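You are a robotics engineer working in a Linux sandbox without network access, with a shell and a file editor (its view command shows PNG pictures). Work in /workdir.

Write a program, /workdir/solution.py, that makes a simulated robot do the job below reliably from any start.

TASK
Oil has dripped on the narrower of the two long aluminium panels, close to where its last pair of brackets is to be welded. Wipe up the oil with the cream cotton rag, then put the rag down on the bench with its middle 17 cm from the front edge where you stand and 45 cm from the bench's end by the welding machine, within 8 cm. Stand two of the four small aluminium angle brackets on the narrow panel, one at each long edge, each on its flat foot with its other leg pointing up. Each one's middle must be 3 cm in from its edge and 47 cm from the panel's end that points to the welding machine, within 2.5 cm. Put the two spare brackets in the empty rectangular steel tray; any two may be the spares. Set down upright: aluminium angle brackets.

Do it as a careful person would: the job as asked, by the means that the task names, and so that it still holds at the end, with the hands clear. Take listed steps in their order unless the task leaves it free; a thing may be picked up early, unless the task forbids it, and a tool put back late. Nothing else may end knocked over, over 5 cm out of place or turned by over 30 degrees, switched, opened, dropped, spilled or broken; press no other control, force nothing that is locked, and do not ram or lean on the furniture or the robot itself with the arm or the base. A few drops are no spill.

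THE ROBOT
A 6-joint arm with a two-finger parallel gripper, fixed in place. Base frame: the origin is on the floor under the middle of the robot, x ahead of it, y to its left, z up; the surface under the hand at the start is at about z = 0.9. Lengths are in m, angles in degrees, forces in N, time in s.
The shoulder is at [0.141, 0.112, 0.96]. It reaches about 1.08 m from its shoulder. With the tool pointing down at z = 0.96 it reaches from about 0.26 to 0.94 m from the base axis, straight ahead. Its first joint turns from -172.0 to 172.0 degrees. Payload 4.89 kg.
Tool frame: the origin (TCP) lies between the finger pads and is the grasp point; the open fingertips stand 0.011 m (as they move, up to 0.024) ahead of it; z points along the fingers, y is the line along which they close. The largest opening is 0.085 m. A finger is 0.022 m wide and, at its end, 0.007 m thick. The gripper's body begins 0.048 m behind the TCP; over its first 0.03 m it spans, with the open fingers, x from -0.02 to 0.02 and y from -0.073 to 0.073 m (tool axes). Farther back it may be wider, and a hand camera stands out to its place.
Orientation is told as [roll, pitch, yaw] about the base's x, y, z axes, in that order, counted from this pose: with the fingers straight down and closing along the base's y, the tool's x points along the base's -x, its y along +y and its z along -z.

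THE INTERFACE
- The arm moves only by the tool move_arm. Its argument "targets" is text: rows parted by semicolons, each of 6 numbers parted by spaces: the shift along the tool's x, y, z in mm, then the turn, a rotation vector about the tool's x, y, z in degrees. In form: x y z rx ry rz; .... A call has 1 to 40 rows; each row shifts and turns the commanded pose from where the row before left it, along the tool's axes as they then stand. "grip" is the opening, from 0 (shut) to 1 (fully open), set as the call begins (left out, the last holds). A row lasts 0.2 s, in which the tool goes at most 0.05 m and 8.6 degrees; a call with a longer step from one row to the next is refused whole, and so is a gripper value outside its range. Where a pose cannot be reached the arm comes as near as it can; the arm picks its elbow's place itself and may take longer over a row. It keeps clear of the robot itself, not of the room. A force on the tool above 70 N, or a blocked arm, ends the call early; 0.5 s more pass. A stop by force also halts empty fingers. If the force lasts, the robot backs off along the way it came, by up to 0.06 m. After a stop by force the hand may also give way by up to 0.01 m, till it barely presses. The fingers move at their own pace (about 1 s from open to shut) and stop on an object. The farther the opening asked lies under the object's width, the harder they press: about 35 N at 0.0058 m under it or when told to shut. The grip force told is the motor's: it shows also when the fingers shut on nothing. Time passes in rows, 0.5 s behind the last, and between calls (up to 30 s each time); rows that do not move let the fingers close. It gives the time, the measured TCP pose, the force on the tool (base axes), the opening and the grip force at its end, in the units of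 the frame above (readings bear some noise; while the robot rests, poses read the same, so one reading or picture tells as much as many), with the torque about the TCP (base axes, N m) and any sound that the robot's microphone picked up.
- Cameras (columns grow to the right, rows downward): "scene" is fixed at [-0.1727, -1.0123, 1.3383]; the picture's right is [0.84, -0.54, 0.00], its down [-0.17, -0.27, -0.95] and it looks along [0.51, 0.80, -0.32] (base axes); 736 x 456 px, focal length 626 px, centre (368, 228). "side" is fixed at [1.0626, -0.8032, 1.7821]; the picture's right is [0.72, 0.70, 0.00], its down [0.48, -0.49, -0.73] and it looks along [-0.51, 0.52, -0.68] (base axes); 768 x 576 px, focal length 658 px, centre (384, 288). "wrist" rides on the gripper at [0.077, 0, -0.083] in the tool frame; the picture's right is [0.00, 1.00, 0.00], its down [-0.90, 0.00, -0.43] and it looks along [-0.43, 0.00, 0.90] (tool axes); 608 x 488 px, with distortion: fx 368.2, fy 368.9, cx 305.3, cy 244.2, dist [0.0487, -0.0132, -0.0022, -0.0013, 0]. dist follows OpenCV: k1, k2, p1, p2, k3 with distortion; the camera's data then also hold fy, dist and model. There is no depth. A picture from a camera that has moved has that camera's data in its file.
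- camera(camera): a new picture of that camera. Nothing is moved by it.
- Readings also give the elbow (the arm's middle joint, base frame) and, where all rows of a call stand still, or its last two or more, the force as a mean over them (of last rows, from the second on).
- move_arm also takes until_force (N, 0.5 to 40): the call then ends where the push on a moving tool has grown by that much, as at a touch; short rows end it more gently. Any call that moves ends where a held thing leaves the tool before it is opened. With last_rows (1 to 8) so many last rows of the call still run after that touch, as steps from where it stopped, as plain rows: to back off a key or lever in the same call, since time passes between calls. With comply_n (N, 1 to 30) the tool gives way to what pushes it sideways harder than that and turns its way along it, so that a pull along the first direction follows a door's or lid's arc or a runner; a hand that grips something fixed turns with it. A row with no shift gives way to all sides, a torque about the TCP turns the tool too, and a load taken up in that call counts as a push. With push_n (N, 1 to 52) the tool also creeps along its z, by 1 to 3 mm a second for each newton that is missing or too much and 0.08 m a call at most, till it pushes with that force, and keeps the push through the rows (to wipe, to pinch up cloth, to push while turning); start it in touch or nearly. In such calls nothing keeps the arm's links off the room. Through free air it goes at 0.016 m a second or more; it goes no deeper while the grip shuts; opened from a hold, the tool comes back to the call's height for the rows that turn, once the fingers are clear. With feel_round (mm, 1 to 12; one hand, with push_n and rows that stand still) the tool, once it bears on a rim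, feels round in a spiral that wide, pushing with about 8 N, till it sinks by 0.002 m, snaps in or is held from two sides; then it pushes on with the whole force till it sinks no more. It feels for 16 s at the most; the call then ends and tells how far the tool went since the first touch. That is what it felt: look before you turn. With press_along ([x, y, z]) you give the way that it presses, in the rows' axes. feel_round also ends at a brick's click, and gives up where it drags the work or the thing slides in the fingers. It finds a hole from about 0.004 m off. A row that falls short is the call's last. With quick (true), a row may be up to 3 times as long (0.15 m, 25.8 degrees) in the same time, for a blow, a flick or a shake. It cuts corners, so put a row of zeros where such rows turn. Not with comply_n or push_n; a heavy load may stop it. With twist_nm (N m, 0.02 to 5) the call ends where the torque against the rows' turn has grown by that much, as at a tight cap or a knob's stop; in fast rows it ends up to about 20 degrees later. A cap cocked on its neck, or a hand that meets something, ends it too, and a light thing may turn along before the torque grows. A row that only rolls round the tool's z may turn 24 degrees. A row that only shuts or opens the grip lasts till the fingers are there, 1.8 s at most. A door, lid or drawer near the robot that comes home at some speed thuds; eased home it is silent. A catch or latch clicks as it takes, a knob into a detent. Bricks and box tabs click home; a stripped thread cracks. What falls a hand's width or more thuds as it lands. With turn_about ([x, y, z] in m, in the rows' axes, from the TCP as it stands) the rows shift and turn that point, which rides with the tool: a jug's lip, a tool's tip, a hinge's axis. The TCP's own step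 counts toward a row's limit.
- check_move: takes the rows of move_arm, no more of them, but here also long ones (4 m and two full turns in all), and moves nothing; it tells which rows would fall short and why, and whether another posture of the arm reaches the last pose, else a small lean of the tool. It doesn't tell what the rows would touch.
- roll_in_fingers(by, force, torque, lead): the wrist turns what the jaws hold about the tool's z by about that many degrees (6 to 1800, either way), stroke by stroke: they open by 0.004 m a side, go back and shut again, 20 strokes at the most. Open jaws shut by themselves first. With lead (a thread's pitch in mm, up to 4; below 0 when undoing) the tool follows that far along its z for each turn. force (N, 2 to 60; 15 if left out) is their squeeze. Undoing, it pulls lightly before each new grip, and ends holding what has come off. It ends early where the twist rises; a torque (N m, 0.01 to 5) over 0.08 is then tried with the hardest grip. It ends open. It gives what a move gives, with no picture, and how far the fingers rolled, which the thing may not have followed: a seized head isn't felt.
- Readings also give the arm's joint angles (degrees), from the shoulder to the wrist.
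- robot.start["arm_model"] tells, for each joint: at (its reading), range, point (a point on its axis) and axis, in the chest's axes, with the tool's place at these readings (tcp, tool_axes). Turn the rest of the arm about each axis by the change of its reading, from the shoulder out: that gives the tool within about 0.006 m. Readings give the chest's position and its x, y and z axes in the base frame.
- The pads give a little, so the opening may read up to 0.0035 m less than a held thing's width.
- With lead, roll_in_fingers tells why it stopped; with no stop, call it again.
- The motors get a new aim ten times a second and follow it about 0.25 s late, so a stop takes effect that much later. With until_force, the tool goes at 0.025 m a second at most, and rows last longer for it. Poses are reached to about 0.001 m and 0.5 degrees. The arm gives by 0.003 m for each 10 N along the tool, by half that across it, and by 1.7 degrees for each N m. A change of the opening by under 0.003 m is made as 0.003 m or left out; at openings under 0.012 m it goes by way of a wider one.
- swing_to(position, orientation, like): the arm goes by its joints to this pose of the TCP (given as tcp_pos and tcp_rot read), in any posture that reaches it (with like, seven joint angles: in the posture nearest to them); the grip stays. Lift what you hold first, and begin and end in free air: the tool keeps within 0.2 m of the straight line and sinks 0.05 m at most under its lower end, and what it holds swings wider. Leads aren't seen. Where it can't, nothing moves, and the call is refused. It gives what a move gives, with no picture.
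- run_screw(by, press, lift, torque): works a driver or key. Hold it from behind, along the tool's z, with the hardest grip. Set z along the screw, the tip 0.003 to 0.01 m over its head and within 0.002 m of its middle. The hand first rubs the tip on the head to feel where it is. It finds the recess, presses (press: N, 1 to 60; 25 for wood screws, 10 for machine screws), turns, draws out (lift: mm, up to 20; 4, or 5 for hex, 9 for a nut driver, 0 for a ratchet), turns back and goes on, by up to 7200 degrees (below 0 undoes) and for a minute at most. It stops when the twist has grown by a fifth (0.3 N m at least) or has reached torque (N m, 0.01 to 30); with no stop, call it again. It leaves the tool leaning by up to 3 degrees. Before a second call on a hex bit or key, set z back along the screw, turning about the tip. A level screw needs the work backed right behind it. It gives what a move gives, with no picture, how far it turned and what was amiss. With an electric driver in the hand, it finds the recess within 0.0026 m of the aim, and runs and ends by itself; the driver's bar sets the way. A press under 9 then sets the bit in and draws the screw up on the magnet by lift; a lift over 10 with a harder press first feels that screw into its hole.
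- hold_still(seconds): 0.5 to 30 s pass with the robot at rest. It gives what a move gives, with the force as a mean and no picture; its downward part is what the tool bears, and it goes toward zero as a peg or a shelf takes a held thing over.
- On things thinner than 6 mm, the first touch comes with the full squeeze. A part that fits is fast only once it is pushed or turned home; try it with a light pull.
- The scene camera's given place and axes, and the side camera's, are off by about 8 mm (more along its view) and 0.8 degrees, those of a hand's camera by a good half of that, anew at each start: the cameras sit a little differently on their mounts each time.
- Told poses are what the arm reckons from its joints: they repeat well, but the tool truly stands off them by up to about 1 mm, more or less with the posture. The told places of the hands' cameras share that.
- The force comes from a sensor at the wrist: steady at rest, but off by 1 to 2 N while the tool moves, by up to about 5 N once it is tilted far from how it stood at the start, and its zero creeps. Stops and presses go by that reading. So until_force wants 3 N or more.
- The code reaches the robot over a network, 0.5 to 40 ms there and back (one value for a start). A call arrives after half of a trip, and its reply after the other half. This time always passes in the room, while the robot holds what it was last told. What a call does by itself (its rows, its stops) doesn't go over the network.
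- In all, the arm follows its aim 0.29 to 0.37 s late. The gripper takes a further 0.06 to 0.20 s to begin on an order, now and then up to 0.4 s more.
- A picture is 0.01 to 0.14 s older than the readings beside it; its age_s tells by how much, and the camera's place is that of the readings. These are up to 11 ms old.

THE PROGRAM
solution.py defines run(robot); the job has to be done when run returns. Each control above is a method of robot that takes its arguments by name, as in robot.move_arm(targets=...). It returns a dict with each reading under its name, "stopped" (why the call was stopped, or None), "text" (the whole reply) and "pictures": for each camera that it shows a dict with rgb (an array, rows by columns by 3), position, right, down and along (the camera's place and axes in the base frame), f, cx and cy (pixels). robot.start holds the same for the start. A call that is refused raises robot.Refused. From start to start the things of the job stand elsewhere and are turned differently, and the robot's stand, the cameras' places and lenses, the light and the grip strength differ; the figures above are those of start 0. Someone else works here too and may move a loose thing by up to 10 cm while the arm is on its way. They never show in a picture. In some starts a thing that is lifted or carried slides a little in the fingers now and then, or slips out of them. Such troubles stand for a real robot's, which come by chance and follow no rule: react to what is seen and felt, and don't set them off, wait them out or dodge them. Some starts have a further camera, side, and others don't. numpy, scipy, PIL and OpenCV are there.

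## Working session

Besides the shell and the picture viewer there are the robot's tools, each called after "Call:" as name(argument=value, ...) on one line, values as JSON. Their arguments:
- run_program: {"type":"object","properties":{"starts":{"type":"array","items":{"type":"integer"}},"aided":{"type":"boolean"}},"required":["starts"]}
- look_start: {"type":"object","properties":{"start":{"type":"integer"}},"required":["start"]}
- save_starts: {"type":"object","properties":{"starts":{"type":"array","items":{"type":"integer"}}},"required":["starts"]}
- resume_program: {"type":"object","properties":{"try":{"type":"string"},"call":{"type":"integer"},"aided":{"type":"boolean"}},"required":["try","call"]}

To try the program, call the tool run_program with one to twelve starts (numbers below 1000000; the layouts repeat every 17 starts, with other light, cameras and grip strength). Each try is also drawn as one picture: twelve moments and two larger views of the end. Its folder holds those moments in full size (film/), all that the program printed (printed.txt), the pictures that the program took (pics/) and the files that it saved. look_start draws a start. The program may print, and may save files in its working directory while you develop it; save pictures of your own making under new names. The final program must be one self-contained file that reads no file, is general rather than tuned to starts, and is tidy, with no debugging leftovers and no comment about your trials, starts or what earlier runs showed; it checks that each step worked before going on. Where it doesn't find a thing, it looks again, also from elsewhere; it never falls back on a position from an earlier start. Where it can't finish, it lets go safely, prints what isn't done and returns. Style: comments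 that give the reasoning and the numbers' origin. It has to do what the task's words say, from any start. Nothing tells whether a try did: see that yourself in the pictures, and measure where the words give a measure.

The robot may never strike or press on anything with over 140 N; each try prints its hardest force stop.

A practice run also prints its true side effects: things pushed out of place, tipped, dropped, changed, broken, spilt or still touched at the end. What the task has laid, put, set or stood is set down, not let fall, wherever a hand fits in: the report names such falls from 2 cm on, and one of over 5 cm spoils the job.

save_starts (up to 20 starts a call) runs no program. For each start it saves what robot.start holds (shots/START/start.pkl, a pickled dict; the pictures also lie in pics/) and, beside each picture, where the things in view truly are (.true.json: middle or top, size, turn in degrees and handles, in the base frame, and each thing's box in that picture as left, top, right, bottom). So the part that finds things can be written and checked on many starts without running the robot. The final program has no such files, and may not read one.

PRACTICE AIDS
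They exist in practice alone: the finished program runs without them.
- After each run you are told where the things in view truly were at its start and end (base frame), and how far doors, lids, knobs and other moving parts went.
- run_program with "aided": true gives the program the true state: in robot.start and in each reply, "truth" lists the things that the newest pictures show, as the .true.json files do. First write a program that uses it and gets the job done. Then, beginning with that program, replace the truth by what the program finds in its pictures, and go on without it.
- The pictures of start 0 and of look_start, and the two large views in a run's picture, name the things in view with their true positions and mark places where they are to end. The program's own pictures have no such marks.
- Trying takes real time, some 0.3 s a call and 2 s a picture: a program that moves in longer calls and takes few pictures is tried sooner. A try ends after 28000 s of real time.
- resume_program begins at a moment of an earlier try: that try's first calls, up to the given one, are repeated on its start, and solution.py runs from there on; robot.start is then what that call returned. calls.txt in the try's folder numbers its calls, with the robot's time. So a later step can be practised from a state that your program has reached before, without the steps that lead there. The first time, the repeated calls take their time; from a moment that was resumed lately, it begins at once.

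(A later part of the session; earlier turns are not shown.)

```bash
cd /workdir; cat src/00_head.py src/10_view.py src/20_bench.py
```

```text
"""Wipes the oil off the narrow panel, puts the rag away and sets out the four angle brackets."""
import itertools

import cv2
import numpy as np
from scipy import ndimage
from scipy.optimize import least_squares
from scipy.spatial.distance import cdist
from scipy.spatial.transform import Rotation

CAMERA_AT = np.array([0.077, 0.0, -0.083])
CAMERA_AXES = np.array([[0, 1, 0], [-0.9025, 0, -0.4308], [-0.4308, 0, 0.9025]])
MOUNT_ERROR = np.array([0.005] * 3 + [np.radians(0.5)] * 3)
BASE_AXIS = np.array([0.06, 0.0])
BENCH_Z = 0.9
PANEL_Z = BENCH_Z + 0.025
TRAY_FLOOR_Z, TRAY_RIM_Z = BENCH_Z + 0.003, BENCH_Z + 0.03
TRAY_HALF = np.array([0.118, 0.0655])


def fingertip(gap):
    """How far the fingertips stand ahead of the TCP: they swing on an arc as they close."""
    return 0.024 - 0.013 * (gap / 0.085) ** 3




def direction(vector):
    return np.degrees(np.arctan2(vector[1], vector[0]))


def distance(a, b):
    """Level distance of two points."""
    return np.hypot(a[0] - b[0], a[1] - b[1])
# ---------------------------------------------------------------- pictures

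class View:
    """One picture of the hand camera, with the geometry to measure in it."""

    def __init__(self, picture, gap, mount=None):
        self.picture, self.gap = picture, gap
        self.rgb = np.asarray(picture["rgb"]).astype(np.float32)
        self.told_place = np.array(picture["position"], float)
        self.told_axes = np.array([picture[k] for k in ("right", "down", "along")], float)
        self.K = np.array([[picture["f"], 0, picture["cx"]],
                           [0, picture.get("fy", picture["f"]), picture["cy"]], [0, 0, 1.0]])
        self.dist = np.array(picture.get("dist", np.zeros(5)), float)
        self.set_mount(np.zeros(6) if mount is None else mount)
        self.free = self._free_of_fingers(0.011 if mount is None else 0.003)
        # The logarithm makes a contrast independent of the light's strength.
        self.tone = np.log(self.rgb.mean(2) + 25)
        smooth = cv2.GaussianBlur(self.tone, (0, 0), 0.9)
        self.slope = np.dstack([cv2.Sobel(smooth, cv2.CV_32F, *d) / 8 for d in ((1, 0), (0, 1))])
        self.slope *= self.free[..., None]
        red, green, blue = np.log(cv2.GaussianBlur(self.rgb, (0, 0), 1.2) + 10).transpose(2, 0, 1)
        self.pinkness = (red + blue) / 2 - green
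        # Where a glare fills a colour channel, the hue tells nothing.
        self.redness, self.yellowness = np.where(self.rgb.max(2) < 245, [red - green, (red + green) / 2 - blue], np.nan)

    def set_mount(self, mount):
        """Corrects the told pose by a shift and a turn, both in the camera's axes."""
        self.shift, self.turn = mount[:3], Rotation.from_rotvec(mount[3:]).as_matrix()
        self.place = self.told_place + self.shift @ self.told_axes
        self.axes = self.turn @ self.told_axes

    def _pixels(self, q):
        depth = np.maximum(q[..., 2], 1e-3)
        # Far outside the picture the lens polynomial would fold back into it.
        x, y = np.clip(q[..., 0] / depth, -1.4, 1.4), np.clip(q[..., 1] / depth, -1.4, 1.4)
        k1, k2, p1, p2, k3 = self.dist
        r = x * x + y * y
        gain = 1 + r * (k1 + r * (k2 + r * k3))
        return np.stack([(x * gain + 2 * p1 * x * y + p2 * (r + 2 * x * x)) * self.K[0, 0] + self.K[0, 2],
                         (y * gain + 2 * p2 * x * y + p1 * (r + 2 * y * y)) * self.K[1, 1] + self.K[1, 2]], -1)

    def _free_of_fingers(self, margin):
        """Mask of the pixels that the gripper cannot cover at this opening."""
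        free = np.ones(self.rgb.shape[:2], np.uint8)
        # Sections of a finger: z along the tool, its half width and its thickness there.
        tip = fingertip(self.gap)
        sections = [(tip + margin / 2, 0.011, 0.007), (tip - 0.01, 0.012, 0.015), (tip - 0.04, 0.014, 0.022),
                    (tip - 0.055, 0.016, 0.06)]
        for side in (-1, 1):
            for pair in zip(sections, sections[1:]):
                corners = np.array([(sign * (half + margin), side * (self.gap / 2 + y), z) for z, half, thick in pair
                                    for sign in (-1, 1) for y in (-margin, thick + margin)])
                outline = self._pixels(((corners - CAMERA_AT) @ CAMERA_AXES.T - self.shift) @ self.turn.T)
                cv2.fillConvexPoly(free, cv2.convexHull(outline.astype(np.int32)), 0)
        free[int(0.9 * len(free)):] = 0
        free[:2] = free[:, :2] = free[:, -2:] = 0
        return free.astype(np.float32)

    def project(self, points):
        return self._pixels((np.asarray(points) - self.place) @ self.axes.T)

    def rays(self, pixels):
        """Directions of these pixels in the camera's axes."""
        flat = cv2.undistortPoints(np.asarray(pixels, float).reshape(-1, 1, 2), self.K, self.dist)
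        return np.c_[flat.reshape(-1, 2), np.ones(len(flat))]

    def on_level(self, rays, z):
        along = rays @ self.axes
        return self.place + along * ((z - self.place[2]) / along[:, 2])[:, None]

    def sees(self, point):
        return sample(self.free, self.project([point]))[0] > 0.99

    def plan(self, grid, z, layer):
        """The layer as it would look from straight above if all lay at height z; NaN where unseen."""
        at = self.project(grid.points(z)).astype(np.float32)
        image = cv2.remap(layer, at, None, cv2.INTER_LINEAR)
        image[cv2.remap(self.free, at, None, cv2.INTER_LINEAR) < 0.99] = np.nan
        return image


def sample(image, at):
    """Values of the image at any array of pixel positions, 0 outside of it."""
    flat = at.reshape(-1, 2).astype(np.float32)
    # OpenCV takes the positions as a picture, whose sides must stay short.
    padded = np.zeros((-(-len(flat) // 1024), 1024, 2), np.float32)
    padded.reshape(-1, 2)[:len(flat)] = flat
    values = cv2.remap(image, padded, None, cv2.INTER_LINEAR)
    return values.reshape((-1,) + image.shape[2:])[:len(flat)].reshape(at.shape[:-1] + image.shape[2:])


class Frame:
    """Level axes: u and v from an origin in the base frame. They may be left-handed."""

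    def __init__(self, origin=(0, 0), axes=np.eye(2)):
        self.origin, self.axes = np.array(origin, float), np.array(axes, float)

    def world(self, u, v, z):
        u, v, z = np.broadcast_arrays(u, v, z)
        xy = self.origin + np.stack([u, v], -1) @ self.axes
        return np.concatenate([xy, z[..., None]], -1)

    def local(self, point):
        return (np.asarray(point)[..., :2] - self.origin) @ self.axes.T

    @property
    def yaw(self):
        return np.degrees(np.arctan2(self.axes[0, 1], self.axes[0, 0]))


class Grid:
    """A raster in a frame: columns run along u, rows along v."""

    def __init__(self, frame, u_range, v_range, cell):
        self.frame, self.cell = frame, cell
        self.u, self.v = np.arange(*u_range, cell), np.arange(*v_range, cell)

    def points(self, z):
        return self.frame.world(self.u[None, :], self.v[:, None], z)

    def point(self, column, row, z):
        return self.frame.world(self.u[0] + column * self.cell, self.v[0] + row * self.cell, z)


def blur(image, sigma):
    """Gaussian blur that leaves unseen (NaN) cells out."""
    seen = np.isfinite(image).astype(np.float32)
    total = cv2.GaussianBlur(np.nan_to_num(image), (0, 0), sigma)
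    return np.where(seen > 0, total / np.maximum(cv2.GaussianBlur(seen, (0, 0), sigma), 1e-6), np.nan)


def calibrate_mount(views, grid, level):
    """Finds how the hand camera sits on its mount.

    The bench's stains have to fall on the same spots of its top in all pictures. Patches are
    matched between overlapping pictures, and the shift and turn that make them agree are fitted.
    """
    half, reach = 14, 12  # cells: the patch's half size, and how far the mount's error can shift it
    plans = []
    for view in views:
        tone = view.plan(grid, level, view.tone)
        plans.append(blur(tone, 1.0) - blur(tone, 6.0))
    pairs = []
    for i, j in itertools.combinations(range(len(views)), 2):
        both = np.isfinite(plans[i] + plans[j]).astype(np.uint8)
        inside = cv2.erode(both, np.ones((2 * (half + reach) + 1,) * 2, np.uint8), borderValue=0)
        here, there = [], []
        for row, col in 16 * np.argwhere(inside[::16, ::16]):
            patch = plans[i][row - half:row + half + 1, col - half:col + half + 1]
            wide = half + reach
            match = cv2.matchTemplate(plans[j][row - wide:row + wide + 1, col - wide:col + wide + 1],
                                      patch, cv2.TM_CCOEFF_NORMED)
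            r, c = np.unravel_index(match.argmax(), match.shape)
            # Strong contrasts are edges of things that stand above the bench.
            if match[r, c] < 0.6 or patch.std() > 0.04 or not 0 < min(r, c) <= max(r, c) < 2 * reach:
                continue
            here.append(grid.point(col, row, level))
            there.append(grid.point(col - reach + summit(match[r], c), row - reach + summit(match[:, c], r), level))
        if here:
            pairs.append([(views[k], views[k].rays(views[k].project(p))) for k, p in ((i, here), (j, there))])

    def misfit(scaled, tolerance):
        for view in views:
            view.set_mount(scaled * MOUNT_ERROR)
        gaps = np.concatenate([(a.on_level(ra, level) - b.on_level(rb, level))[:, :2] for (a, ra), (b, rb) in pairs])
        # False matches count for no more than a gap of the tolerance.
        gaps /= np.sqrt(1 + (gaps ** 2).sum(1, keepdims=True) / tolerance ** 2)
        return np.r_[gaps.ravel() / 0.001, scaled]

    best = np.zeros(6)
    for tolerance in (0.008, 0.003, 0.0015) if pairs else ():
        best = least_squares(misfit, best, args=(tolerance,)).x
    return best * MOUNT_ERROR


def summit(values, i):
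    """Position of the peak at index i, between the samples."""
    if not 0 < i < len(values) - 1:
        return float(i)
    left, middle, right = values[i - 1:i + 2]
    return i + float(np.clip(0.5 * (right - left) / max(2 * middle - left - right, 1e-9), -0.5, 0.5))


# ---------------------------------------------------------------- bench and panel

def merged(plans):
    """The median of several plans of one place, which drops a glint or a thing that one view has."""
    stack = np.sort(np.array(plans), axis=0)  # unseen cells sort last
    count = np.isfinite(stack).sum(0, keepdims=True)
    low, high = (np.take_along_axis(stack, np.maximum(i, 0), 0)[0] for i in ((count - 1) // 2, count // 2))
    return (low + high) / 2


def plan_slopes(views, grid, z):
    """How the brightness rises along u and along v, from cell to cell; 0 where unseen."""
    slopes = [np.gradient(blur(view.plan(grid, z, view.tone), 0.8)) for view in views]
    slopes = [np.nan_to_num(merged([slope[axis] for slope in slopes])) for axis in (1, 0)]
    # Steep slopes are flattened, so that an edge counts by its length more than by its contrast.
    return [slope / np.sqrt(1 + abs(slope) / 0.05) for slope in slopes]


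def long_edges_frame(views):
    """Axes at the robot with u along the longest straight edges in view and v across, toward them."""
    grid = Grid(Frame(BASE_AXIS), (-0.6, 1.1), (-1.1, 1.1), 0.003)
    along_x, along_y = plan_slopes(views, grid, PANEL_Z)
    rows, cols = np.nonzero(np.hypot(along_x, along_y) > 0.02)
    points, slopes = np.c_[grid.u[cols], grid.v[rows]], np.c_[along_x[rows, cols], along_y[rows, cols]]

    def sharpness(angle):
        normal = np.array([np.cos(angle), np.sin(angle)])
        lines = np.bincount(((points @ normal + 2) / 0.001).astype(int), slopes @ normal, 4000)
        return (ndimage.gaussian_filter1d(lines, 2.0) ** 2).sum()

    angle = max(np.radians(np.arange(0, 180, 0.5)), key=sharpness)
    angle = max(angle + np.radians(np.arange(-0.5, 0.5, 0.05)), key=sharpness)
    across = np.array([np.cos(angle), np.sin(angle)])
    across *= np.sign((points @ across).sum() or 1)
    return Frame(BASE_AXIS, [[-across[1], across[0]], across])


def strip_ends(grid, rise, edge, rows):
    """For each u, how clearly a bright strip begins (+) or ends (-) there.

    It takes a step across all of the strip's rows, and a long edge on the bright side only.
    """
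    step = np.median(rise[rows], axis=0)
    window = int(0.08 / grid.cell)
    onset = np.correlate(edge, np.r_[-np.ones(window), 0, np.ones(window)] / window, "same")
    return np.sign(step) * np.sqrt(np.maximum(step * onset, 0))


class Bench(Frame):
    """Axes from the narrow panel's near corner: u runs along the panel, v across it, away from the robot.

    width is the panel's; front is the v of the bench's front edge, and end the u of the bench's end
    beyond the panel's, or None while that is not in the pictures.
    """

    def __init__(self, origin, axes, width, front, end):
        super().__init__(origin, axes)
        self.width, self.front, self.end = width, front, end

    def levels_near(self, point, radius=0.02):
        """The heights of what a thing within the radius could lie on."""
        inside = self.local(point).min()
        return [BENCH_Z] * bool(inside < radius) + [PANEL_Z] * bool(inside > -radius)


def find_bench(views):
    """Measures the bench and the narrow panel, or gives None if the pictures do not show them."""
    frame = long_edges_frame(views)
    grid = Grid(frame, (-1.1, 1.1), (0.05, 1.1), 0.003)
    rise_u, rise_v = plan_slopes(views, grid, PANEL_Z)
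    profile = rise_v.sum(1)

    # The narrow panel is a bright strip of about 0.15 m; the wide one measures over 0.2 m.
    gaps = range(int(0.11 / grid.cell), int(0.19 / grid.cell))
    near, far = max(((i, i + gap) for gap in gaps for i in range(len(profile) - gap)),
                    key=lambda pair: max(profile[pair[0]], 0) * max(-profile[pair[1]], 0))
    edges = (rise_v[near - 1:near + 2].max(0) - rise_v[far - 1:far + 2].min(0)) / 2
    ends = strip_ends(grid, rise_u, edges, slice(near + 3, far - 2))
    # The panel is 3 m long, so its only end in reach is the one by the welding machine.
    column = abs(ends).argmax()
    way = np.sign(ends[column])
    if abs(ends[column]) < 0.015 or near * grid.cell < 0.2:
        return None
    near_v, far_v = grid.v[0] + grid.cell * np.array([summit(profile, near), summit(-profile, far)])
    end_u = grid.u[0] + grid.cell * summit(way * rise_u[near + 3:far - 2].mean(0), column)

    # The bench's top is brighter than the floor.
    rise_u, rise_v = plan_slopes(views, grid, BENCH_Z)
    front = rise_v[:near - int(0.15 / grid.cell)].sum(1).argmax()
    ends = way * strip_ends(grid, rise_u, rise_v[max(front - 1, 0):front + 2].max(0), slice(front + 2, front + 25))
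    ends[way * (grid.u - end_u) > 0] = 0
    bench_end = way * (grid.u[ends.argmax()] - end_u) if ends.max() > 0.012 else None
    return Bench(frame.world(end_u, near_v, 0.0)[:2], frame.axes * [[way], [1]], far_v - near_v,
                 grid.v[front] - near_v, bench_end)
```

```bash
cd /workdir; cat src/25_things.py src/30_bracket.py src/40_arm.py
```

```text
# ---------------------------------------------------------------- oil, rag and tray

def disc(radius):
    return cv2.getStructuringElement(cv2.MORPH_ELLIPSE, (2 * radius + 1,) * 2)


def find_oil(views, bench):
    """The (u, v) of all oily spots on the narrow panel."""
    grid = Grid(bench, (0.01, 0.9), (0.006, bench.width - 0.006), 0.002)
    oily = np.zeros((len(grid.v), len(grid.u)), bool)
    for view in views:
        yellow, red = (blur(view.plan(grid, PANEL_Z, layer), 1.0) for layer in (view.yellowness, view.redness))
        if np.isfinite(yellow).any():
            # Oil is yellower than the metal by 0.15 and more; the rag is yellow too, but also redder.
            oily |= (yellow > np.nanmedian(yellow) + 0.06) & (red < np.nanmedian(red) + 0.015)
    rows, cols = np.nonzero(cv2.morphologyEx(oily.astype(np.uint8), cv2.MORPH_OPEN, disc(1)))
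    return np.c_[grid.u[cols], grid.v[rows]]


def bench_redness(views, bench):
    """The hue that the bench's top has for this camera in this light."""
    grid = Grid(bench, (-0.5, 0.7), (bench.front + 0.01, -0.04), 0.005)
    return np.nanmedian(merged([view.plan(grid, BENCH_Z, view.redness) for view in views]))


def find_rag(views, bench, plain):
    """The rag's middle and the point deepest inside its outline, flat or crumpled; or None."""
    grid = Grid(bench, (-0.55, 0.9), (bench.front + 0.01, 0.4), 0.003)
    on_bench = grid.v < -0.04
    plans = []
    for view in views:
        plan = view.plan(grid, BENCH_Z + 0.005, np.dstack([view.redness - plain, view.tone]))
        # The exposure differs from picture to picture; bare bench gives its measure.
        bare = plan[on_bench[:, None] & (abs(plan[..., 0]) < 0.01), 1]
        if len(bare) > 1000:
            plans.append(plan - [0, np.median(bare)])
    if not plans:
        return None
    red, tone = merged(plans).transpose(2, 0, 1)
    red = blur(red, 1.5)
    # The cloth is redder than the bench by about 0.027. So is rust, but that is dark throughout,
    # while even a fold's shadow has bright cloth beside it. The red pad and the cork lie above 0.1.
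    cream = (red > 0.015) & (red < 0.08)
    bright = (cream & (tone > 0.12)).astype(np.uint8)
    patches = cv2.morphologyEx(cv2.dilate(bright, disc(4)) * cream, cv2.MORPH_CLOSE, disc(2))
    labels, count = ndimage.label(cv2.morphologyEx(patches, cv2.MORPH_OPEN, disc(5)))
    areas = ndimage.sum(bright, labels, range(1, count + 1)) * grid.cell ** 2
    for i in np.argsort(-areas):
        cloth = (labels == i + 1).astype(np.uint8)
        around = cv2.dilate(cloth, disc(6)) > cv2.dilate(cloth, disc(1))
        # Crumpled, it still shows about 0.006 square metres. A lamp's glare has no such outline.
        if areas[i] > 0.002 and np.nanmedian(red[cloth > 0]) > np.nanmedian(red[around]) + 0.015:
            break
    else:
        return None
    depth = ndimage.distance_transform_edt(ndimage.binary_fill_holes(cloth))
    deepest = np.unravel_index(ndimage.gaussian_filter(depth, 4).argmax(), depth.shape)
    return [grid.point(col, row, BENCH_Z) for row, col in (ndimage.center_of_mass(cloth), deepest)]


def find_tray(views, bench):
    """Axes in the tray's middle, with u along it and away from the robot; or None."""
    grid = Grid(bench, (0.0, 1.1), (bench.front - 0.1, 0.05), 0.002)
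    # The rim is a thin bright line, and only on a plan at its height do the views agree on it.
    lines = []
    for view in views:
        tone = view.plan(grid, TRAY_RIM_Z, cv2.GaussianBlur(view.tone, (0, 0), 0.7))
        ridge = cv2.morphologyEx(np.nan_to_num(tone, nan=9.0), cv2.MORPH_TOPHAT, disc(2))
        lines.append(np.where(np.isfinite(tone), cv2.dilate(np.minimum(ridge / 0.12, 1), disc(1)), np.nan))
    lines = np.nan_to_num(merged(lines), nan=0.2).astype(np.float32)
    half = int(np.hypot(*TRAY_HALF) / grid.cell) + 2
    best, tray = 0.0, None
    for angle in np.radians(np.arange(0, 180, 2)):
        axes = np.array([[np.cos(angle), np.sin(angle)], [-np.sin(angle), np.cos(angle)]])
        spokes, score = TRAY_HALF[:, None] * axes / grid.cell, 1.0
        for out, along in (spokes, spokes[::-1], -spokes, -spokes[::-1]):
            side = np.zeros((2 * half + 1,) * 2, np.float32)
            cv2.line(side, *(np.rint(half + out + end * along).astype(int) for end in (-0.9, 0.9)), 1.0)
            # A product, so that it takes all four sides.
            score = score * cv2.filter2D(lines, -1, side / side.sum(), borderType=cv2.BORDER_CONSTANT)
        if score.max() > best:
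            row, col = np.unravel_index(score.argmax(), score.shape)
            best, tray = score.max(), Frame(grid.point(col, row, 0.0)[:2], axes @ bench.axes)
    if best < 0.42 ** 4:
        return None
    return Frame(tray.origin, tray.axes * np.sign((tray.origin - BASE_AXIS) @ tray.axes[0]))
# ---------------------------------------------------------------- brackets

# A bracket's own axes start in the middle of its 50 x 25 x 27 mm box: x runs along it, y toward
# the leg, z up the leg. Foot and leg are 3 mm plates; the leg ends in a round bead of 6 mm.
HALF_LENGTH = 0.025
BEAD = np.array([0.0, 0.0095, 0.0105])
SECTION = np.array([(-0.0125, -0.0135), (0.0095, -0.0135), (0.0095, 0.0075)]
                   + [BEAD[1:] + 0.003 * np.array([np.cos(a), np.sin(a)]) for a in np.radians(range(-60, 181, 30))]
                   + [(0.0065, -0.0105), (-0.0125, -0.0105)])
ROUNDED = np.array([False] * 3 + [True] * 9 + [False] * 2)
CORNERS = np.array([(x, y, z) for x in (-HALF_LENGTH, HALF_LENGTH) for y, z in SECTION])
# The ways in which that shape can rest on a level top, as turns from the upright one.
RESTS = {"upright": Rotation.identity(),
         "on its leg": Rotation.from_euler("x", -82.5, degrees=True),
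         "heel up": Rotation.from_euler("x", 130.7, degrees=True),
         "on one end": Rotation.from_euler("y", 90, degrees=True),
         "on the other end": Rotation.from_euler("y", -90, degrees=True)}


def edge_model():
    """Points on the bracket's edges: place, direction, length, the two faces' normals, roundness."""
    sides = np.roll(SECTION, -1, 0) - SECTION
    lengths = np.linalg.norm(sides, axis=1)
    ways = np.c_[np.zeros(len(sides)), sides / lengths[:, None]]
    normals = np.cross(ways, [1.0, 0, 0])
    rows = []
    for i, corner in enumerate(SECTION):
        for x in np.linspace(-0.9, 0.9, 10) * HALF_LENGTH:
            rows.append([x, *corner, 1, 0, 0, HALF_LENGTH / 5, *normals[i - 1], *normals[i], ROUNDED[i]])
        count = int(np.ceil(lengths[i] / 0.004))
        for end, k in itertools.product((-1, 1), range(count)):
            rows.append([end * HALF_LENGTH, *(corner + sides[i] * (k + 0.5) / count), *ways[i],
                         lengths[i] / count, end, 0, 0, *normals[i], False])
    rows = np.array(rows, float)
    return rows[:, :3], rows[:, 3:6], rows[:, 6], rows[:, 7:10], rows[:, 10:13], rows[:, 13] > 0


EDGES = edge_model()


def visible_edges(eye):
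    """Edge points seen from this place in the bracket's axes, with their direction and weight."""
    points, ways, lengths, normal_a, normal_b, rounded = EDGES
    to_eye = eye - points
    to_eye /= np.linalg.norm(to_eye, axis=1, keepdims=True)
    front_a, front_b = (normal_a * to_eye).sum(1) > 0, (normal_b * to_eye).sum(1) > 0
    outline = front_a != front_b
    # A crease between two faces in view shows less surely than the outline does.
    weight = np.where(outline, 1.0, 0.5 * (front_a & ~rounded))
    weight *= lengths * np.linalg.norm(np.cross(ways, to_eye), axis=1)
    keep = np.flatnonzero(weight > 0)
    x, y, z = (points[keep] + np.arange(0.002, 0.04, 0.002)[:, None, None] * to_eye[keep]).transpose(2, 0, 1)
    in_foot = (abs(y + 0.0015) < 0.0107) & (abs(z + 0.012) < 0.0012)
    in_leg = (abs(y - 0.008) < 0.0012) & (abs(z + 0.0015) < 0.0117)
    in_bead = np.hypot(y - BEAD[1], z - BEAD[2]) < 0.0026
    keep = keep[~((in_foot | in_leg | in_bead) & (abs(x) < HALF_LENGTH)).any(0)]
    return points[keep], ways[keep], weight[keep]


def edge_support(slope, normal):
    """0 to 1: how clearly the picture has an edge across this normal."""
    across = abs(slope[..., 0] * normal[..., 0] + slope[..., 1] * normal[..., 1])
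    along = abs(slope[..., 0] * normal[..., 1] - slope[..., 1] * normal[..., 0])
    # The bench's stains and the camera's grain stay under 0.005 a pixel, true edges pass 0.02.
    excess = np.maximum(across - 1.5 * along - 0.003, 0)
    return excess / (excess + 0.02)


def edge_pixels(view, points, ways):
    """Where edge points fall in the picture, and the edges' normals there."""
    at = view.project(points)
    step = view.project(points + 0.001 * ways) - at
    step /= np.maximum(np.linalg.norm(step, axis=-1, keepdims=True), 1e-9)
    return at, np.stack([step[..., 1], -step[..., 0]], -1)


class Bracket:
    """A bracket's middle and axes, the way it rests, and how well the pictures bear that out."""

    def __init__(self, middle, axes, rest):
        self.middle, self.axes, self.rest = np.array(middle, float), axes, rest
        self.score = self.support = self.contrast = 0.0
        self.close = False  # measured from close by

    def point(self, own):
        return self.middle + own @ self.axes.T

    @property
    def bottom(self):
        return self.point(CORNERS)[:, 2].min()

    @property
    def facing(self):
        """The direction in which it would have to be rolled, or across it if it is upright."""
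        return direction(self.axes[:, 1 if self.rest == "upright" else 2])

    def stands_out(self, views):
        """How much pinker it is than its surroundings, which stray edges do not mimic."""
        contrasts = []
        for view in views:
            shape = np.zeros(view.free.shape, np.uint8)
            cv2.fillConvexPoly(shape, cv2.convexHull(view.project(self.point(CORNERS)).astype(np.int32)), 1)
            around = cv2.dilate(shape, disc(8)) > cv2.dilate(shape, disc(2))
            inside, outside = (view.pinkness[mask * view.free > 0] for mask in (shape, around))
            if len(inside) and len(outside):
                contrasts.append(np.median(inside) - np.median(outside))
        return np.mean(contrasts or [0.0])

    def rate(self, views, middles, axes):
        """Scores a batch of poses close to this one: metres of edge found less those missed."""
        found, total = np.zeros(len(middles)), np.zeros(len(middles))
        for view in views:
            points, ways, weight = visible_edges((view.place - self.middle) @ self.axes)
            turned = axes.transpose(0, 2, 1)
            at, normal = edge_pixels(view, middles[:, None] + points @ turned, ways @ turned)
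            found += edge_support(sample(view.slope, at), normal) @ weight
            total += sample(view.free, at) @ weight
        return found - 0.2 * total, found / np.maximum(total, 0.08)

    def refine(self, views, free=False, step=0.002):
        """Climbs to the best pose nearby: level shifts and yaw alone, or all six ways if free."""
        random = np.random.default_rng(0)
        allowed = np.ones(6) if free else np.array([1, 1, 0, 0, 0, 1])
        for size in step * 0.7 ** np.arange(0, 7, 0.34 if free else 1):
            change = random.normal(size=(100 if free else 50, 6)) * allowed * size
            change[0] = 0
            middles = self.middle + change[:, :3]
            axes = Rotation.from_rotvec(change[:, 3:] / HALF_LENGTH).as_matrix() @ self.axes
            score, support = self.rate(views, middles, axes)
            best = score.argmax()
            self.middle, self.axes, self.score, self.support = middles[best], axes[best], score[best], support[best]
        return self


def rough_fits(views, near, radius, attitudes):
    """The best place within the radius for each attitude (rest, axes, height of the middle)."""
    steps = np.arange(-radius, radius + 1e-6, 0.003)
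    shifts = np.stack(np.meshgrid(steps, steps), -1).reshape(-1, 2)
    angles = np.arange(12) * np.pi / 12
    maps = []
    for view in views:
        centre = np.r_[near[:2], attitudes[0][2]]
        jacobian = (view.project(centre + 0.001 * np.eye(3)[:2]) - view.project(centre)) / 0.001
        # One map for each edge direction, widened so that the raster's steps miss no edge.
        width = 2 * int(round(0.0012 * np.linalg.norm(jacobian, axis=1).max())) + 1
        if not hasattr(view, "edge_maps"):
            view.edge_maps = [edge_support(view.slope, np.array([np.cos(a), np.sin(a)], np.float32)) for a in angles]
        stack = np.array([cv2.dilate(m, np.ones((width, width), np.uint8)) - 0.3 * view.free for m in view.edge_maps])
        maps.append((np.pad(stack, ((0, 0), (200, 200), (200, 200))), np.rint(shifts @ jacobian).astype(int).clip(-199, 199)))
    fits = []
    for rest, axes, z in attitudes:
        middle, score = np.r_[near[:2], z], 0
        for view, (stack, offsets) in zip(views, maps):
            points, ways, weight = visible_edges((view.place - middle) @ axes)
            at, normal = edge_pixels(view, middle + points @ axes.T, ways @ axes.T)
            layer = np.rint(np.arctan2(normal[:, 1], normal[:, 0]) * 12 / np.pi).astype(int) % 12
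            col, row = (np.rint(at).astype(int).clip(0, np.array(view.free.shape[::-1]) - 1) + 200).T
            _, rows, cols = stack.shape
            index = (layer * rows + row) * cols + col
            score = score + stack.ravel()[index + (offsets @ [1, cols])[:, None]] @ weight
        fit = Bracket(middle + np.r_[shifts[score.argmax()], 0], axes, rest)
        fit.score = score.max()
        fits.append(fit)
    return sorted(fits, key=lambda fit: -fit.score)


def resting(levels, rests=RESTS):
    """All attitudes of a bracket at rest on these levels, in steps of 7.5 degrees of yaw."""
    return [(rest, (Rotation.from_euler("z", yaw, degrees=True) * RESTS[rest]).as_matrix(),
             level - RESTS[rest].apply(CORNERS)[:, 2].min())
            for level in levels for rest in rests for yaw in np.arange(0, 360, 7.5)]


def fit_bracket(views, near, radius, levels):
    """The resting bracket near that point which explains the pictures best, or None."""
    tried = []
    for fit in rough_fits(views, near, radius, resting(levels)):
        if not any(abs(fit.middle[2] - other.middle[2]) < 1e-4 and np.trace(fit.axes @ other.axes.T) > 2.95
                   for other in tried):
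            tried.append(fit)
        if len(tried) == 8:
            break
    best = max((fit.refine(views) for fit in tried), key=lambda fit: fit.score)
    best.contrast = best.stands_out(views)
    # A bracket has a support over 0.55 and a contrast over 0.017; other things fail in one of them.
    return best if best.support > 0.45 and best.contrast > 0.008 else None


def pink_spots(views, bench):
    """Places that may hold a bracket, best first: its metal is pinker than bench, panels and tray."""
    spots = []
    for level, v_range in ((BENCH_Z, (bench.front - 0.03, 0.015)), (PANEL_Z, (-0.015, 0.4))):
        grid = Grid(bench, (-0.4, 1.0), v_range, 0.003)
        pink = merged([view.plan(grid, level + 0.012, view.pinkness) for view in views])
        # Far pinker than any bracket is the red scouring pad.
        pink[cv2.dilate(np.uint8(blur(pink, 2) > np.nanmedian(pink) + 0.1), disc(4)) > 0] = np.nan
        pink = blur(pink, 1.5)
        # What stands out on all sides, unlike the step at a panel's edge.
        ground = cv2.morphologyEx(np.nan_to_num(pink, nan=1.0), cv2.MORPH_OPEN, disc(9))
        blob = cv2.GaussianBlur(np.nan_to_num(pink - ground), (0, 0), 3)
        for row, col in np.argwhere((blob == cv2.dilate(blob, disc(7))) & (blob > 0.004)):
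            spots.append((blob[row, col], grid.point(col, row, level + 0.012)))
    return [spot for _, spot in sorted(spots, key=lambda pair: -pair[0])]


def find_brackets(views, bench):
    """The four likeliest brackets in these pictures, or fewer."""
    fits = []
    for spot in pink_spots(views, bench)[:20]:
        seeing = [view for view in views if view.sees(spot)]
        fit = seeing and fit_bracket(seeing, spot, 0.018, [spot[2] - 0.012])
        if fit and any(abs(level - fit.bottom) < 0.01 for level in bench.levels_near(fit.middle)):
            fits.append(fit)
    brackets = []
    for fit in sorted(fits, key=lambda fit: -fit.support * min(fit.contrast, 0.02)):
        if all(distance(fit.middle, other.middle) > 0.022 for other in brackets):
            brackets.append(fit)
    return brackets[:4]


# ---------------------------------------------------------------- the arm

TOOL_DOWN = np.diag([-1.0, 1.0, -1.0])
UP = np.array([0.0, 0.0, 1.0])


def turn(axis, degrees):
    return Rotation.from_rotvec(np.radians(degrees) * axis / np.linalg.norm(axis)).as_matrix()


def pointing(yaw, pitch=0.0):
    """Tool axes: fingers down, then swung about their closing line toward the camera's side."""
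    return Rotation.from_euler("ZY", [yaw, pitch], degrees=True).as_matrix() @ TOOL_DOWN


def bearing(point):
    return direction(point[:2] - BASE_AXIS)


def handy_yaw(yaw, point, period=180):
    """Of the yaws that differ by the period, the one nearest to the middle of the wrist's range."""
    # The arm's plane passes beside the tool, which puts that middle 20 degrees off the bearing.
    middle = bearing(point) - 20
    return middle + (yaw - middle + period / 2) % period - period / 2


def route(start, end, step):
    """Poses from one to the other, round the base and never through the end of the wrist's range."""
    ends = []
    for place, axes in (start, end):
        attitude = axes @ TOOL_DOWN
        yaw = direction([attitude[0, 0] + attitude[1, 1], attitude[1, 0] - attitude[0, 1]])
        tilt = Rotation.from_matrix(turn(UP, -yaw) @ attitude).as_rotvec(degrees=True)
        ends.append([bearing(place), np.linalg.norm(place[:2] - BASE_AXIS), place[2], handy_yaw(yaw, place, 360), *tilt])
    change = abs(np.subtract(*ends))
    length = np.linalg.norm([np.radians(change[0]) * max(ends[0][1], ends[1][1]), *change[1:3]])
    count = int(max(length / step, (change[3] + np.linalg.norm(change[4:])) / 8)) + 1
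    return [(np.r_[BASE_AXIS, z] + turn(UP, angle) @ [radius, 0, 0],
             turn(UP, yaw) @ Rotation.from_rotvec(tilt, degrees=True).as_matrix() @ TOOL_DOWN)
            for angle, radius, z, yaw, *tilt in np.linspace(*ends, count + 1)[1:]]


def rows_text(poses):
    """The steps from pose to pose, as the robot takes them."""
    rows = [np.r_[1000 * (place - last_place) @ last_axes, Rotation.from_matrix(last_axes.T @ axes).as_rotvec(degrees=True)]
            for (last_place, last_axes), (place, axes) in zip(poses, poses[1:])]
    return "; ".join(" ".join(f"{value:.3f}" for value in row) for row in rows)


class Arm:
    """Moves the tool through poses (place, axes) given in the base frame."""

    def __init__(self, robot):
        self.robot = robot
        self.note(robot.start)

    def note(self, reply):
        self.place, self.gap = np.array(reply["tcp_pos"], float), reply["finger_gap"]
        self.axes = Rotation.from_euler("xyz", reply["tcp_rot"], degrees=True).as_matrix() @ TOOL_DOWN
        return reply["stopped"]

    def poses(self, way, step):
        poses = [(self.place, self.axes)]
        for pose in way:
            poses += route(poses[-1], pose, step)
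        return poses

    def move(self, *way, step=0.048, **options):
        """Goes through the poses; tells why it stopped early, or None."""
        poses = self.poses(way, step)
        for i in range(0, len(poses) - 1, 40):
            stopped = self.note(self.robot.move_arm(targets=rows_text(poses[i:i + 41]), **options))
            if stopped:
                return stopped
        return None

    def reaches(self, *way):
        poses = self.poses(way, 0.1)
        # The check takes long rows, so a few poses of the way will do.
        few = [poses[i] for i in np.linspace(0, len(poses) - 1, min(len(poses), 12)).astype(int)]
        return "fall short" not in self.robot.check_move(targets=rows_text(few))["text"]

    def stay(self, rows=1, **options):
        return self.note(self.robot.move_arm(targets="; ".join(["0 0 0 0 0 0"] * rows), **options))

    def at_height(self, z):
        return np.r_[self.place[:2], z], self.axes
```

```bash
cd /workdir; cat src/50_job.py
```

```text
# ---------------------------------------------------------------- the job

CLEAR_Z = 1.01  # at this height the fingertips pass over all that lies on the bench
RAG_CLEAR_Z = 1.13  # pinched in its middle, the 0.22 m rag hangs 0.16 m below the fingertips
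# The line of sight that things are aimed on: 10 degrees above the camera's axis, clear of the fingers.
SIGHT = np.array([-np.sin(np.radians(15.5)), 0, np.cos(np.radians(15.5))])

# Grips from above, in the bracket's axes: the closing line, where the fingertips go, the thickness there.
# On a plate they stay 9 mm above the support, clear of the other plate; on the ends, 3 mm.
GRIPS = {"upright": [(1, (0, 0.0095, -0.0045), 0.006), (0, (0, 0.001, -0.0105), 0.05)],
         "on its leg": [(2, (0, 0, -0.012), 0.003), (0, (0, 0.0075, -0.004), 0.05)],
         "heel up": [(0, (0, -0.0023, -0.0033), 0.05)],
         "on one end": [(1, (-0.01, 0.0095, 0.005), 0.006)],
         "on the other end": [(1, (0.01, 0.0095, 0.005), 0.006)]}
# Grips that stand a bracket up: fingertips and thickness as above, and the tool's pitch before and after.
# They leave it leaning by 8 degrees from its leg and by 41 from heel up; it settles from 30 and 60.
RIGHTING = {"on its leg": ((0, 0.0015, -0.0095), 0.05, -25, 50),
            "heel up": ((0, -0.0002, -0.0105), 0.05, -35, 55),
            "on one end": ((-0.011, 0.0095, 0.003), 0.006, -38, 52),
            "on the other end": ((0.011, 0.0095, 0.003), 0.006, -38, 52)}


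class Mishap(Exception):
    """A step has not worked out. The job looks again and goes on from what it finds."""


class Job:
    def __init__(self, robot):
        self.robot, self.arm = robot, Arm(robot)
        self.mount = self.bench = self.plain = self.tray = self.rag = None
        self.brackets = []
        self.holding = False

    # ------------------------------------------------------------ moving and looking

    def within_reach(self, target, axes, offset, most):
        """The pose at this offset (tool axes) from the target, leaning outward as far as the arm needs."""
        # The arm is most at ease 0.3 m ahead of the base, toward the bench.
        hub = BASE_AXIS + 0.3 * self.bench.axes[1] if self.bench else BASE_AXIS
        for lean in range(0, most + 1, 5):
            leaning = turn(np.cross(np.r_[target[:2] - hub, 0], UP), lean) @ axes
            pose = target + leaning @ offset, leaning
            if self.arm.reaches(pose):
                break
        return pose

    def rise(self, z=CLEAR_Z):
        if self.arm.place[2] < z - 0.005:
            self.arm.move(self.arm.at_height(z))

    def look(self, target, reach, yaw=None, pitch=15):
        """A picture of the target from that far away; at a pitch of 15 it is seen from straight above."""
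        self.rise()
        axes = pointing(bearing(target) if yaw is None else yaw, pitch)
        self.arm.move(self.within_reach(target, axes, -reach * SIGHT - CAMERA_AT, 40), grip=1)
        return View(self.robot.camera(camera="wrist")["pictures"]["wrist"], self.arm.gap, self.mount)

    def must(self, stopped):
        if stopped:
            raise Mishap(stopped)

    def touch_down(self, z, force):
        """Sinks until something bears against the hand; False if nothing has by that height."""
        stopped = self.arm.move(self.arm.at_height(z), until_force=force) or ""
        if "left the tool" in stopped:
            raise Mishap(stopped)
        return "force" in stopped

    def release(self, opening):
        self.arm.stay(grip=opening / 0.085)
        self.holding = False
        self.rise()

    def let_go(self):
        """Frees the hand after a mishap. What it still holds is set down first."""
        if self.holding and self.arm.gap > 0.0008:
            self.arm.move(self.arm.at_height(BENCH_Z + 0.02), until_force=3)
        self.release(min(self.arm.gap + 0.02, 0.085))

    # ------------------------------------------------------------ the bench

    def measure_bench(self):
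        """Finds the panel and the bench's edges, and on the way how the hand camera is mounted."""
        views = []
        for bearings in ((20, -15, -50, -80), (3, -33, -66), (55, 90)):
            views += [self.look(np.r_[BASE_AXIS, BENCH_Z] + turn(UP, angle) @ [0.52, 0, 0], 0.52, pitch=8)
                      for angle in bearings]
            self.bench = bench = find_bench(views)
            if bench:
                break
        else:
            return False
        across = direction(bench.axes[1])
        # The bench's end should lie a little less than 0.6 m beyond the panel's.
        views.append(self.look(bench.world(-0.5, bench.front + 0.08, BENCH_Z), 0.45))
        views += [self.look(bench.world(u, bench.width / 2, PANEL_Z), 0.33, across) for u in (0.05, 0.4)]
        # Only pictures of one patch from opposite sides and two heights tell a shift of the camera from a tilt.
        patch = bench.world(0.26, bench.front / 2, BENCH_Z)
        views += [self.look(patch, reach, bearing(patch) + yaw)
                  for reach, yaw in ((0.38, 70), (0.22, 70), (0.22, -20), (0.22, -110), (0.38, -110))]
        self.mount = calibrate_mount(views, Grid(bench, (-0.45, 0.75), (bench.front + 0.01, -0.04), 0.002), BENCH_Z)
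        views = [View(view.picture, view.gap, self.mount) for view in views]
        for u, turned in ((-0.5, 40), (-0.7, 0), (-0.35, -30), (None, None)):
            self.bench = bench = find_bench(views) or bench
            if bench.end is not None or u is None:
                break
            corner = bench.world(u, bench.front + 0.04, BENCH_Z)
            views.append(self.look(corner, 0.4, bearing(corner) + turned))
        self.plain = bench_redness(views, bench)
        self.rag = find_rag(views, bench, self.plain)
        return bench.end is not None

    # ------------------------------------------------------------ oil and rag

    def look_for_oil(self):
        bench = self.bench
        # Two angles, as a lamp's reflection can hide oil from one of them.
        views = [self.look(bench.world(u, bench.width / 2, PANEL_Z), 0.3, direction(bench.axes[1]), pitch)
                 for u, pitch in ((0.27, 15), (0.47, 0))]
        return find_oil(views, bench)

    def look_for_rag(self, near):
        """Looks there first and then all over, until two looks running find it in one place."""
        bench = self.bench
        others = [bench.world(u, v, BENCH_Z) for u in (0.1, 0.35, -0.15, 0.6) for v in (bench.front / 2, 0.05)]
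        for target in [near] + others:
            for _ in range(4):
                self.rag = find_rag([self.look(target, 0.33)], bench, self.plain)
                if not self.rag:
                    break
                if distance(self.rag[0], target) < 0.025:
                    return
                target = self.rag[0]

    @property
    def rag_goal(self):
        return self.bench.world(self.bench.end + 0.45, self.bench.front + 0.17, BENCH_Z)

    def rag_is_away(self):
        # The task allows 0.08 m; the rest is margin for the middle of a crumpled cloth.
        return bool(self.rag) and distance(self.rag[0], self.rag_goal) < 0.05

    def take_rag(self):
        """Pinches up a fold: the fingers bear on the cloth while they close."""
        arm, spot = self.arm, self.rag[1]
        level = self.bench.levels_near(spot, 0.04)[-1]
        axes = pointing(direction(self.bench.axes[1]))
        self.must(arm.move((np.r_[spot[:2], level + 0.12], axes), (np.r_[spot[:2], level + 0.07], axes), grip=0.7))
        if not self.touch_down(level + 0.01, 4):
            raise Mishap("no touch on the rag")
        self.holding = True
        arm.stay(8, grip=0, push_n=6)
        self.must(arm.move(arm.at_height(RAG_CLEAR_Z)))
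        # Folded cloth keeps the fingers about 2 mm apart.
        if arm.gap < 0.0008:
            raise Mishap("the fingers did not catch the rag")

    def lower_rag(self, point):
        """Takes the hanging rag over the point and bunches it up under the fingers there."""
        arm = self.arm
        place, axes = self.within_reach(np.r_[point[:2], RAG_CLEAR_Z], arm.axes, np.zeros(3), 20)
        self.must(arm.move(arm.at_height(RAG_CLEAR_Z), (place, axes), (point + 0.05 * UP, axes)))
        if not self.touch_down(point[2] + 0.012, 4):
            raise Mishap("no touch under the rag")

    def wipe(self, oil):
        """Rubs to and fro over the oil and a little beyond it."""
        arm, bench = self.arm, self.bench
        (u0, v0), (u1, v1) = oil.min(0), oil.max(0)
        # The wad under the fingertips is about 22 mm wide, so lanes 15 mm apart overlap.
        lanes = np.linspace(v0, v1, int((v1 - v0) / 0.015) + 2).clip(0.015, bench.width - 0.015)
        turns = [(u, v) for i, v in enumerate(lanes) for u in (u0 - 0.03, u1 + 0.03)[::(-1) ** i]]
        self.lower_rag(bench.world(*turns[0], PANEL_Z))
        self.must(arm.move(*[(bench.world(u, v, arm.place[2]), arm.axes) for u, v in turns[1:]], step=0.027, push_n=8))

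    def clean_panel(self):
        """Wipes until no oil is to be seen and the rag lies in its place; tells whether the oil is gone."""
        oil = self.look_for_oil()
        near = self.rag[0] if self.rag else self.rag_goal
        for _ in range(8):
            self.look_for_rag(near)
            if not self.rag or (self.rag_is_away() and not len(oil)):
                break
            try:
                self.take_rag()
                if len(oil):
                    self.wipe(oil)
                self.lower_rag(self.rag_goal)
                near = self.rag_goal
                self.release(0.05)
                oil = self.look_for_oil()
            except Mishap as mishap:
                print(f"Rag: {mishap}")
                near = np.r_[self.arm.place[:2], BENCH_Z]
                self.let_go()
        return not len(oil)

    # ------------------------------------------------------------ brackets: where they are

    def levels_near(self, point):
        if self.tray and (abs(self.tray.local(point)) < TRAY_HALF).all():
            return [TRAY_FLOOR_Z]
        return self.bench.levels_near(point)

    def survey(self):
        """Finds the tray and all four brackets anew, looking wider and from other sides if need be."""
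        bench, views = self.bench, []
        strip = [(u, bench.front * 0.55) for u in (0.14, 0.34, 0.54, 0.74)]
        wider = [(-0.1, -0.1), (0.2, 0.08), (0.45, 0.2), (0.65, 0.03), (0.62, bench.front + 0.06), (0.38, bench.front + 0.06)]
        for places, turned in ((strip + [(0.47, 0.04)], 0), (wider, -20), (strip[::-1], -70)):
            for u, v in places:
                target = bench.world(u, v, BENCH_Z)
                views.append(self.look(target, 0.36, bearing(target) + turned))
            self.tray = find_tray(views, bench)
            found = find_brackets(views, bench)
            if self.tray and len(found) == 4:
                break
        # What has not moved keeps its pose from close by. What may count as done must be seen from close by.
        known, self.brackets = self.brackets, found
        for i, bracket in enumerate(found):
            same = [old for old in known if old.close and distance(old.middle, bracket.middle) < 0.008]
            found[i] = same[0] if same else bracket
        for bracket in list(found):
            if not bracket.close and self.levels_near(bracket.middle) != [BENCH_Z]:
                try:
                    self.inspect(bracket)
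                except Mishap:
                    pass

    def inspect(self, bracket, near=None):
        """Measures the bracket from close by and from two sides, and puts that in its place in the list."""
        near = bracket.middle if near is None else near
        self.brackets.remove(bracket)
        yaw = handy_yaw(direction(bracket.axes[:, 0]), near)
        side = 60 if yaw < bearing(near) - 20 else -60
        views = [self.look(near, 0.22, yaw + side, -10), self.look(near, 0.22, yaw, 0)]
        bracket = fit_bracket(views, near, 0.027, self.levels_near(near))
        if not bracket:
            raise Mishap("a bracket is not where it was")
        bracket.close = True
        self.brackets.append(bracket)
        return bracket

    def obstacles(self, bracket):
        """Points on top of everything but this bracket that stands up from the bench."""
        u, v = np.meshgrid(np.arange(0, 1, 0.006), np.arange(0, 0.06, 0.012))
        points = [self.bench.world(u.ravel(), v.ravel(), PANEL_Z)]
        points += [other.point(EDGES[0]) for other in self.brackets if other is not bracket]
        ring = np.exp(2j * np.pi * np.arange(160) / 160)
        ring = np.c_[ring.real, ring.imag]
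        if self.tray:
            points.append(self.tray.world(*(TRAY_HALF * ring / abs(ring).max(1, keepdims=True)).T, TRAY_RIM_Z))
        if self.rag:
            points.append(np.c_[self.rag[0][:2] + 0.07 * ring, np.full(len(ring), BENCH_Z + 0.04)])
        return np.vstack(points)

    # ------------------------------------------------------------ brackets: handling

    def choose_grip(self, bracket):
        """The grip from above with most room for the fingers: fingertips, tool axes, thickness, opening."""
        obstacles, options = self.obstacles(bracket), []
        for rank, (line, tip, thickness) in enumerate(GRIPS[bracket.rest]):
            closing = bracket.axes[:, line]
            axes = pointing(handy_yaw(direction(closing) + 90, bracket.middle))
            slides = (0, -0.012, 0.012) if line and "end" not in bracket.rest else (0,)
            for play, slide in itertools.product((0.011, 0.006), slides):
                point = bracket.point(np.add(tip, [slide, 0, 0]))
                # A finger is 22 mm wide, and 15 mm thick where it comes level with the things around it.
                fingers = point + np.array([(x, side * (thickness / 2 + play + y), 0) for side in (-1, 1)
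                                            for x in (-0.011, 0, 0.011) for y in (0, 0.007, 0.015)]) @ axes.T
                room = cdist(fingers[:, :2], obstacles[obstacles[:, 2] > point[2] - 0.001, :2]).min(initial=1)
                merit = min(room, 0.009) + 0.3 * play - 0.1 * abs(slide) - 0.002 * rank - 0.01 * abs(closing[2])
                options.append((merit, (point, axes, thickness, thickness + 2 * play)))
        return max(options, key=lambda option: option[0])[1]

    def grasp(self, tip, axes, thickness, opening):
        """Closes the fingers there; tells whether what they hold is as thick as expected."""
        arm = self.arm
        self.rise()
        above = np.r_[tip[:2], CLEAR_Z - 0.03]
        place, axes = self.within_reach(above, axes, [0, 0, -fingertip(thickness)], 15)
        self.must(arm.move((place, axes), (place + tip - above + 0.03 * UP, axes), grip=opening / 0.085))
        place = place + tip - above
        if arm.move((place, axes), until_force=4):
            if arm.place[2] > place[2] + 0.008:
                raise Mishap("the fingers met something on the way down")
            arm.move(arm.at_height(arm.place[2] + 0.0015))
        arm.stay(grip=0)
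        if arm.gap < 0.001:
            raise Mishap("the fingers closed on nothing")
        self.holding = True
        return abs(arm.gap + 0.0005 - thickness) < 0.0015 + 0.04 * thickness

    def carry(self, bracket, spot, facing):
        """Takes the held bracket to the spot, low over what is in the way, and sets it down by touch."""
        arm, bench = self.arm, self.bench
        start, foot = (arm.place, arm.axes), np.r_[bracket.middle[:2], bracket.bottom]
        hang = (arm.place - foot) @ arm.axes
        yaw = direction(arm.axes[:, 1]) - 90
        axes = turn(UP, handy_yaw(yaw + facing - bracket.facing, spot) - yaw) @ arm.axes
        goal = self.within_reach(np.r_[spot[:2], TRAY_RIM_Z + 0.02], axes, hang, 10)
        # From near the front edge it first goes inward just off the bench, so that nothing can fall to the floor.
        inward = bench.front + 0.1 - bench.local(foot)[1]
        legs = [((start[0] + np.r_[inward * bench.axes[1], 0], start[1]), foot[2])] if inward > 0.02 else []
        way, obstacles = [start], self.obstacles(bracket)
        for end, lowest in legs + [(goal, TRAY_RIM_Z)]:
            track = np.array([place[:2] for place, _ in [way[-1]] + route(way[-1], end, 0.01)])
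            top = obstacles[cdist(obstacles[:, :2], track).min(1) < 0.045, 2].max(initial=max(lowest, foot[2]))
            way += [(np.r_[place[:2], top + 0.014 + start[0][2] - foot[2]], turned) for place, turned in (way[-1], end)]
        self.must(arm.move(*way[1:], step=0.025))
        expected = spot[2] + start[0][2] - foot[2]
        # A slide in the fingers shifts the touch by some millimetres; a rim or a bracket, by 25.
        if not self.touch_down(expected - 0.015, 3) or arm.place[2] > expected + 0.016:
            self.must(arm.move(*way[:0:-1], step=0.025))
            raise Mishap("the spot is not free")
        self.release(arm.gap + 0.018)
        bracket.axes = turn(UP, facing - bracket.facing) @ bracket.axes
        return self.inspect(bracket, spot + 0.013 * UP)

    def work_spot(self, bracket):
        """The place on the bench with most room for a hand that leans sideways, and the facing for that."""
        spots = self.bench.world(*np.meshgrid(np.arange(0.06, 0.42, 0.02), self.bench.front * np.array([0.4, 0.5, 0.6])),
                                 BENCH_Z).reshape(-1, 3)
        others = self.obstacles(bracket)
        others = others[self.bench.local(others)[:, 1] < -0.01]
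        room = cdist(spots[:, :2], others[:, :2]).min(1, initial=1) - 0.1 * abs(self.bench.local(spots)[:, 1] - self.bench.front / 2)
        spot = spots[room.argmax()]
        return spot, bearing(spot) + 80

    def stand_up(self, bracket):
        """Turns a fallen bracket about the fingers' closing line until it settles on its foot."""
        arm = self.arm
        tip, thickness, before, after = RIGHTING[bracket.rest]
        # This yaw has the camera on the upper side when the hand leans farthest.
        tip, yaw = bracket.point(tip), bracket.facing + 180
        if not self.grasp(tip, pointing(yaw, before), thickness, thickness + 0.022):
            raise Mishap("the bracket does not lie as it seemed to")
        lifted = np.r_[tip[:2], BENCH_Z + 0.05]
        self.must(arm.move(*[(lifted - fingertip(thickness) * axes[:, 2], axes)
                             for axes in (pointing(yaw, before), pointing(yaw, after))], step=0.025))
        self.touch_down(arm.place[2] - 0.05, 3)
        self.release(arm.gap + 0.022)
        return self.inspect(bracket)

    def serve(self, bracket, goal):
        """One step toward having this bracket upright at the goal (a spot and a facing)."""
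        bracket = self.inspect(bracket)
        spot, facing = self.work_spot(bracket)
        askew = abs((bracket.facing - facing + 90) % 180 - 90)
        if bracket.rest != "upright" and distance(bracket.middle, spot) < 0.04 and askew < 30:
            self.stand_up(bracket)
        elif self.grasp(*self.choose_grip(bracket)) and bracket.rest == "upright":
            self.carry(bracket, *goal)
        else:
            self.carry(bracket, spot, facing)

    # ------------------------------------------------------------ brackets: what goes where

    def in_tray(self, bracket):
        return (bool(self.tray) and bracket.rest == "upright"
                and (abs(self.tray.local(bracket.point(CORNERS))) < TRAY_HALF).all())

    def tray_spot(self, bracket):
        """A free spot near the tray's middle and in reach; the far one first, so that none is passed over."""
        target = self.tray.world(0.0, 0.0, TRAY_FLOOR_Z)
        self.tray = tray = find_tray([self.look(target, 0.36, handy_yaw(self.tray.yaw + 90, target))], self.bench)
        if not tray:
            raise Mishap("the tray is not where it was")
        spots = tray.world(*np.meshgrid(np.arange(-0.07, 0.071, 0.005), [-0.015, 0, 0.015]), TRAY_FLOOR_Z).reshape(-1, 3)

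        def cost(spot):
            u, v = tray.local(spot)
            nearest = min([distance(spot, other.middle) for other in self.brackets if other is not bracket] + [0.065])
            # With its fingers straight down, the arm works with ease out to 0.85 m.
            return abs(u - 0.033) + 2 * abs(v) + 10 * (0.065 - nearest) + 4 * max(distance(spot, BASE_AXIS) - 0.84, 0)

        return min(spots, key=cost), tray.yaw

    def still_to_do(self):
        """The open spots on the panel, far one first, and the brackets that are not in a right place."""
        spots, rest = [], list(self.brackets)
        for v in (self.bench.width - 0.03, 0.03):
            spot = self.bench.world(0.47, v, PANEL_Z)
            # The task allows 0.025 m; half of that is left for the error of measuring.
            there = [b for b in rest if b.rest == "upright" and np.linalg.norm(b.middle - spot - 0.0135 * UP) < 0.012]
            if there:
                rest.remove(there[0])
            else:
                spots.append(spot)
        loose = [bracket for bracket in rest if not self.in_tray(bracket)]
        return spots, rest if spots and not loose else loose

    def set_out_brackets(self):
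        """Works on until a survey finds nothing more to do."""
        self.survey()
        surveyed = True
        for _ in range(36):
            spots, loose = self.still_to_do()
            if not loose or not (spots or self.tray):
                if surveyed:
                    return
                self.survey()
                surveyed = True
                continue
            try:
                # The nearest bracket has no other in its way.
                bracket = min(loose, key=lambda b: distance(b.middle, spots[0] if spots else self.tray.origin))
                self.serve(bracket, (spots[0], direction(self.bench.axes[1])) if spots else self.tray_spot(bracket))
                surveyed = False
            except Mishap as mishap:
                print(f"Bracket: {mishap}")
                self.let_go()
                self.survey()
                surveyed = True


def run(robot):
    job = Job(robot)
    if not job.measure_bench():
        print("Not done: the bench and the narrow panel were not found.")
        return
    wiped = job.clean_panel()
    job.set_out_brackets()
    job.rise(1.15)
    print("wiped", wiped, "rag", job.rag_is_away(), "left", [len(x) for x in job.still_to_do()], len(job.brackets))
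```

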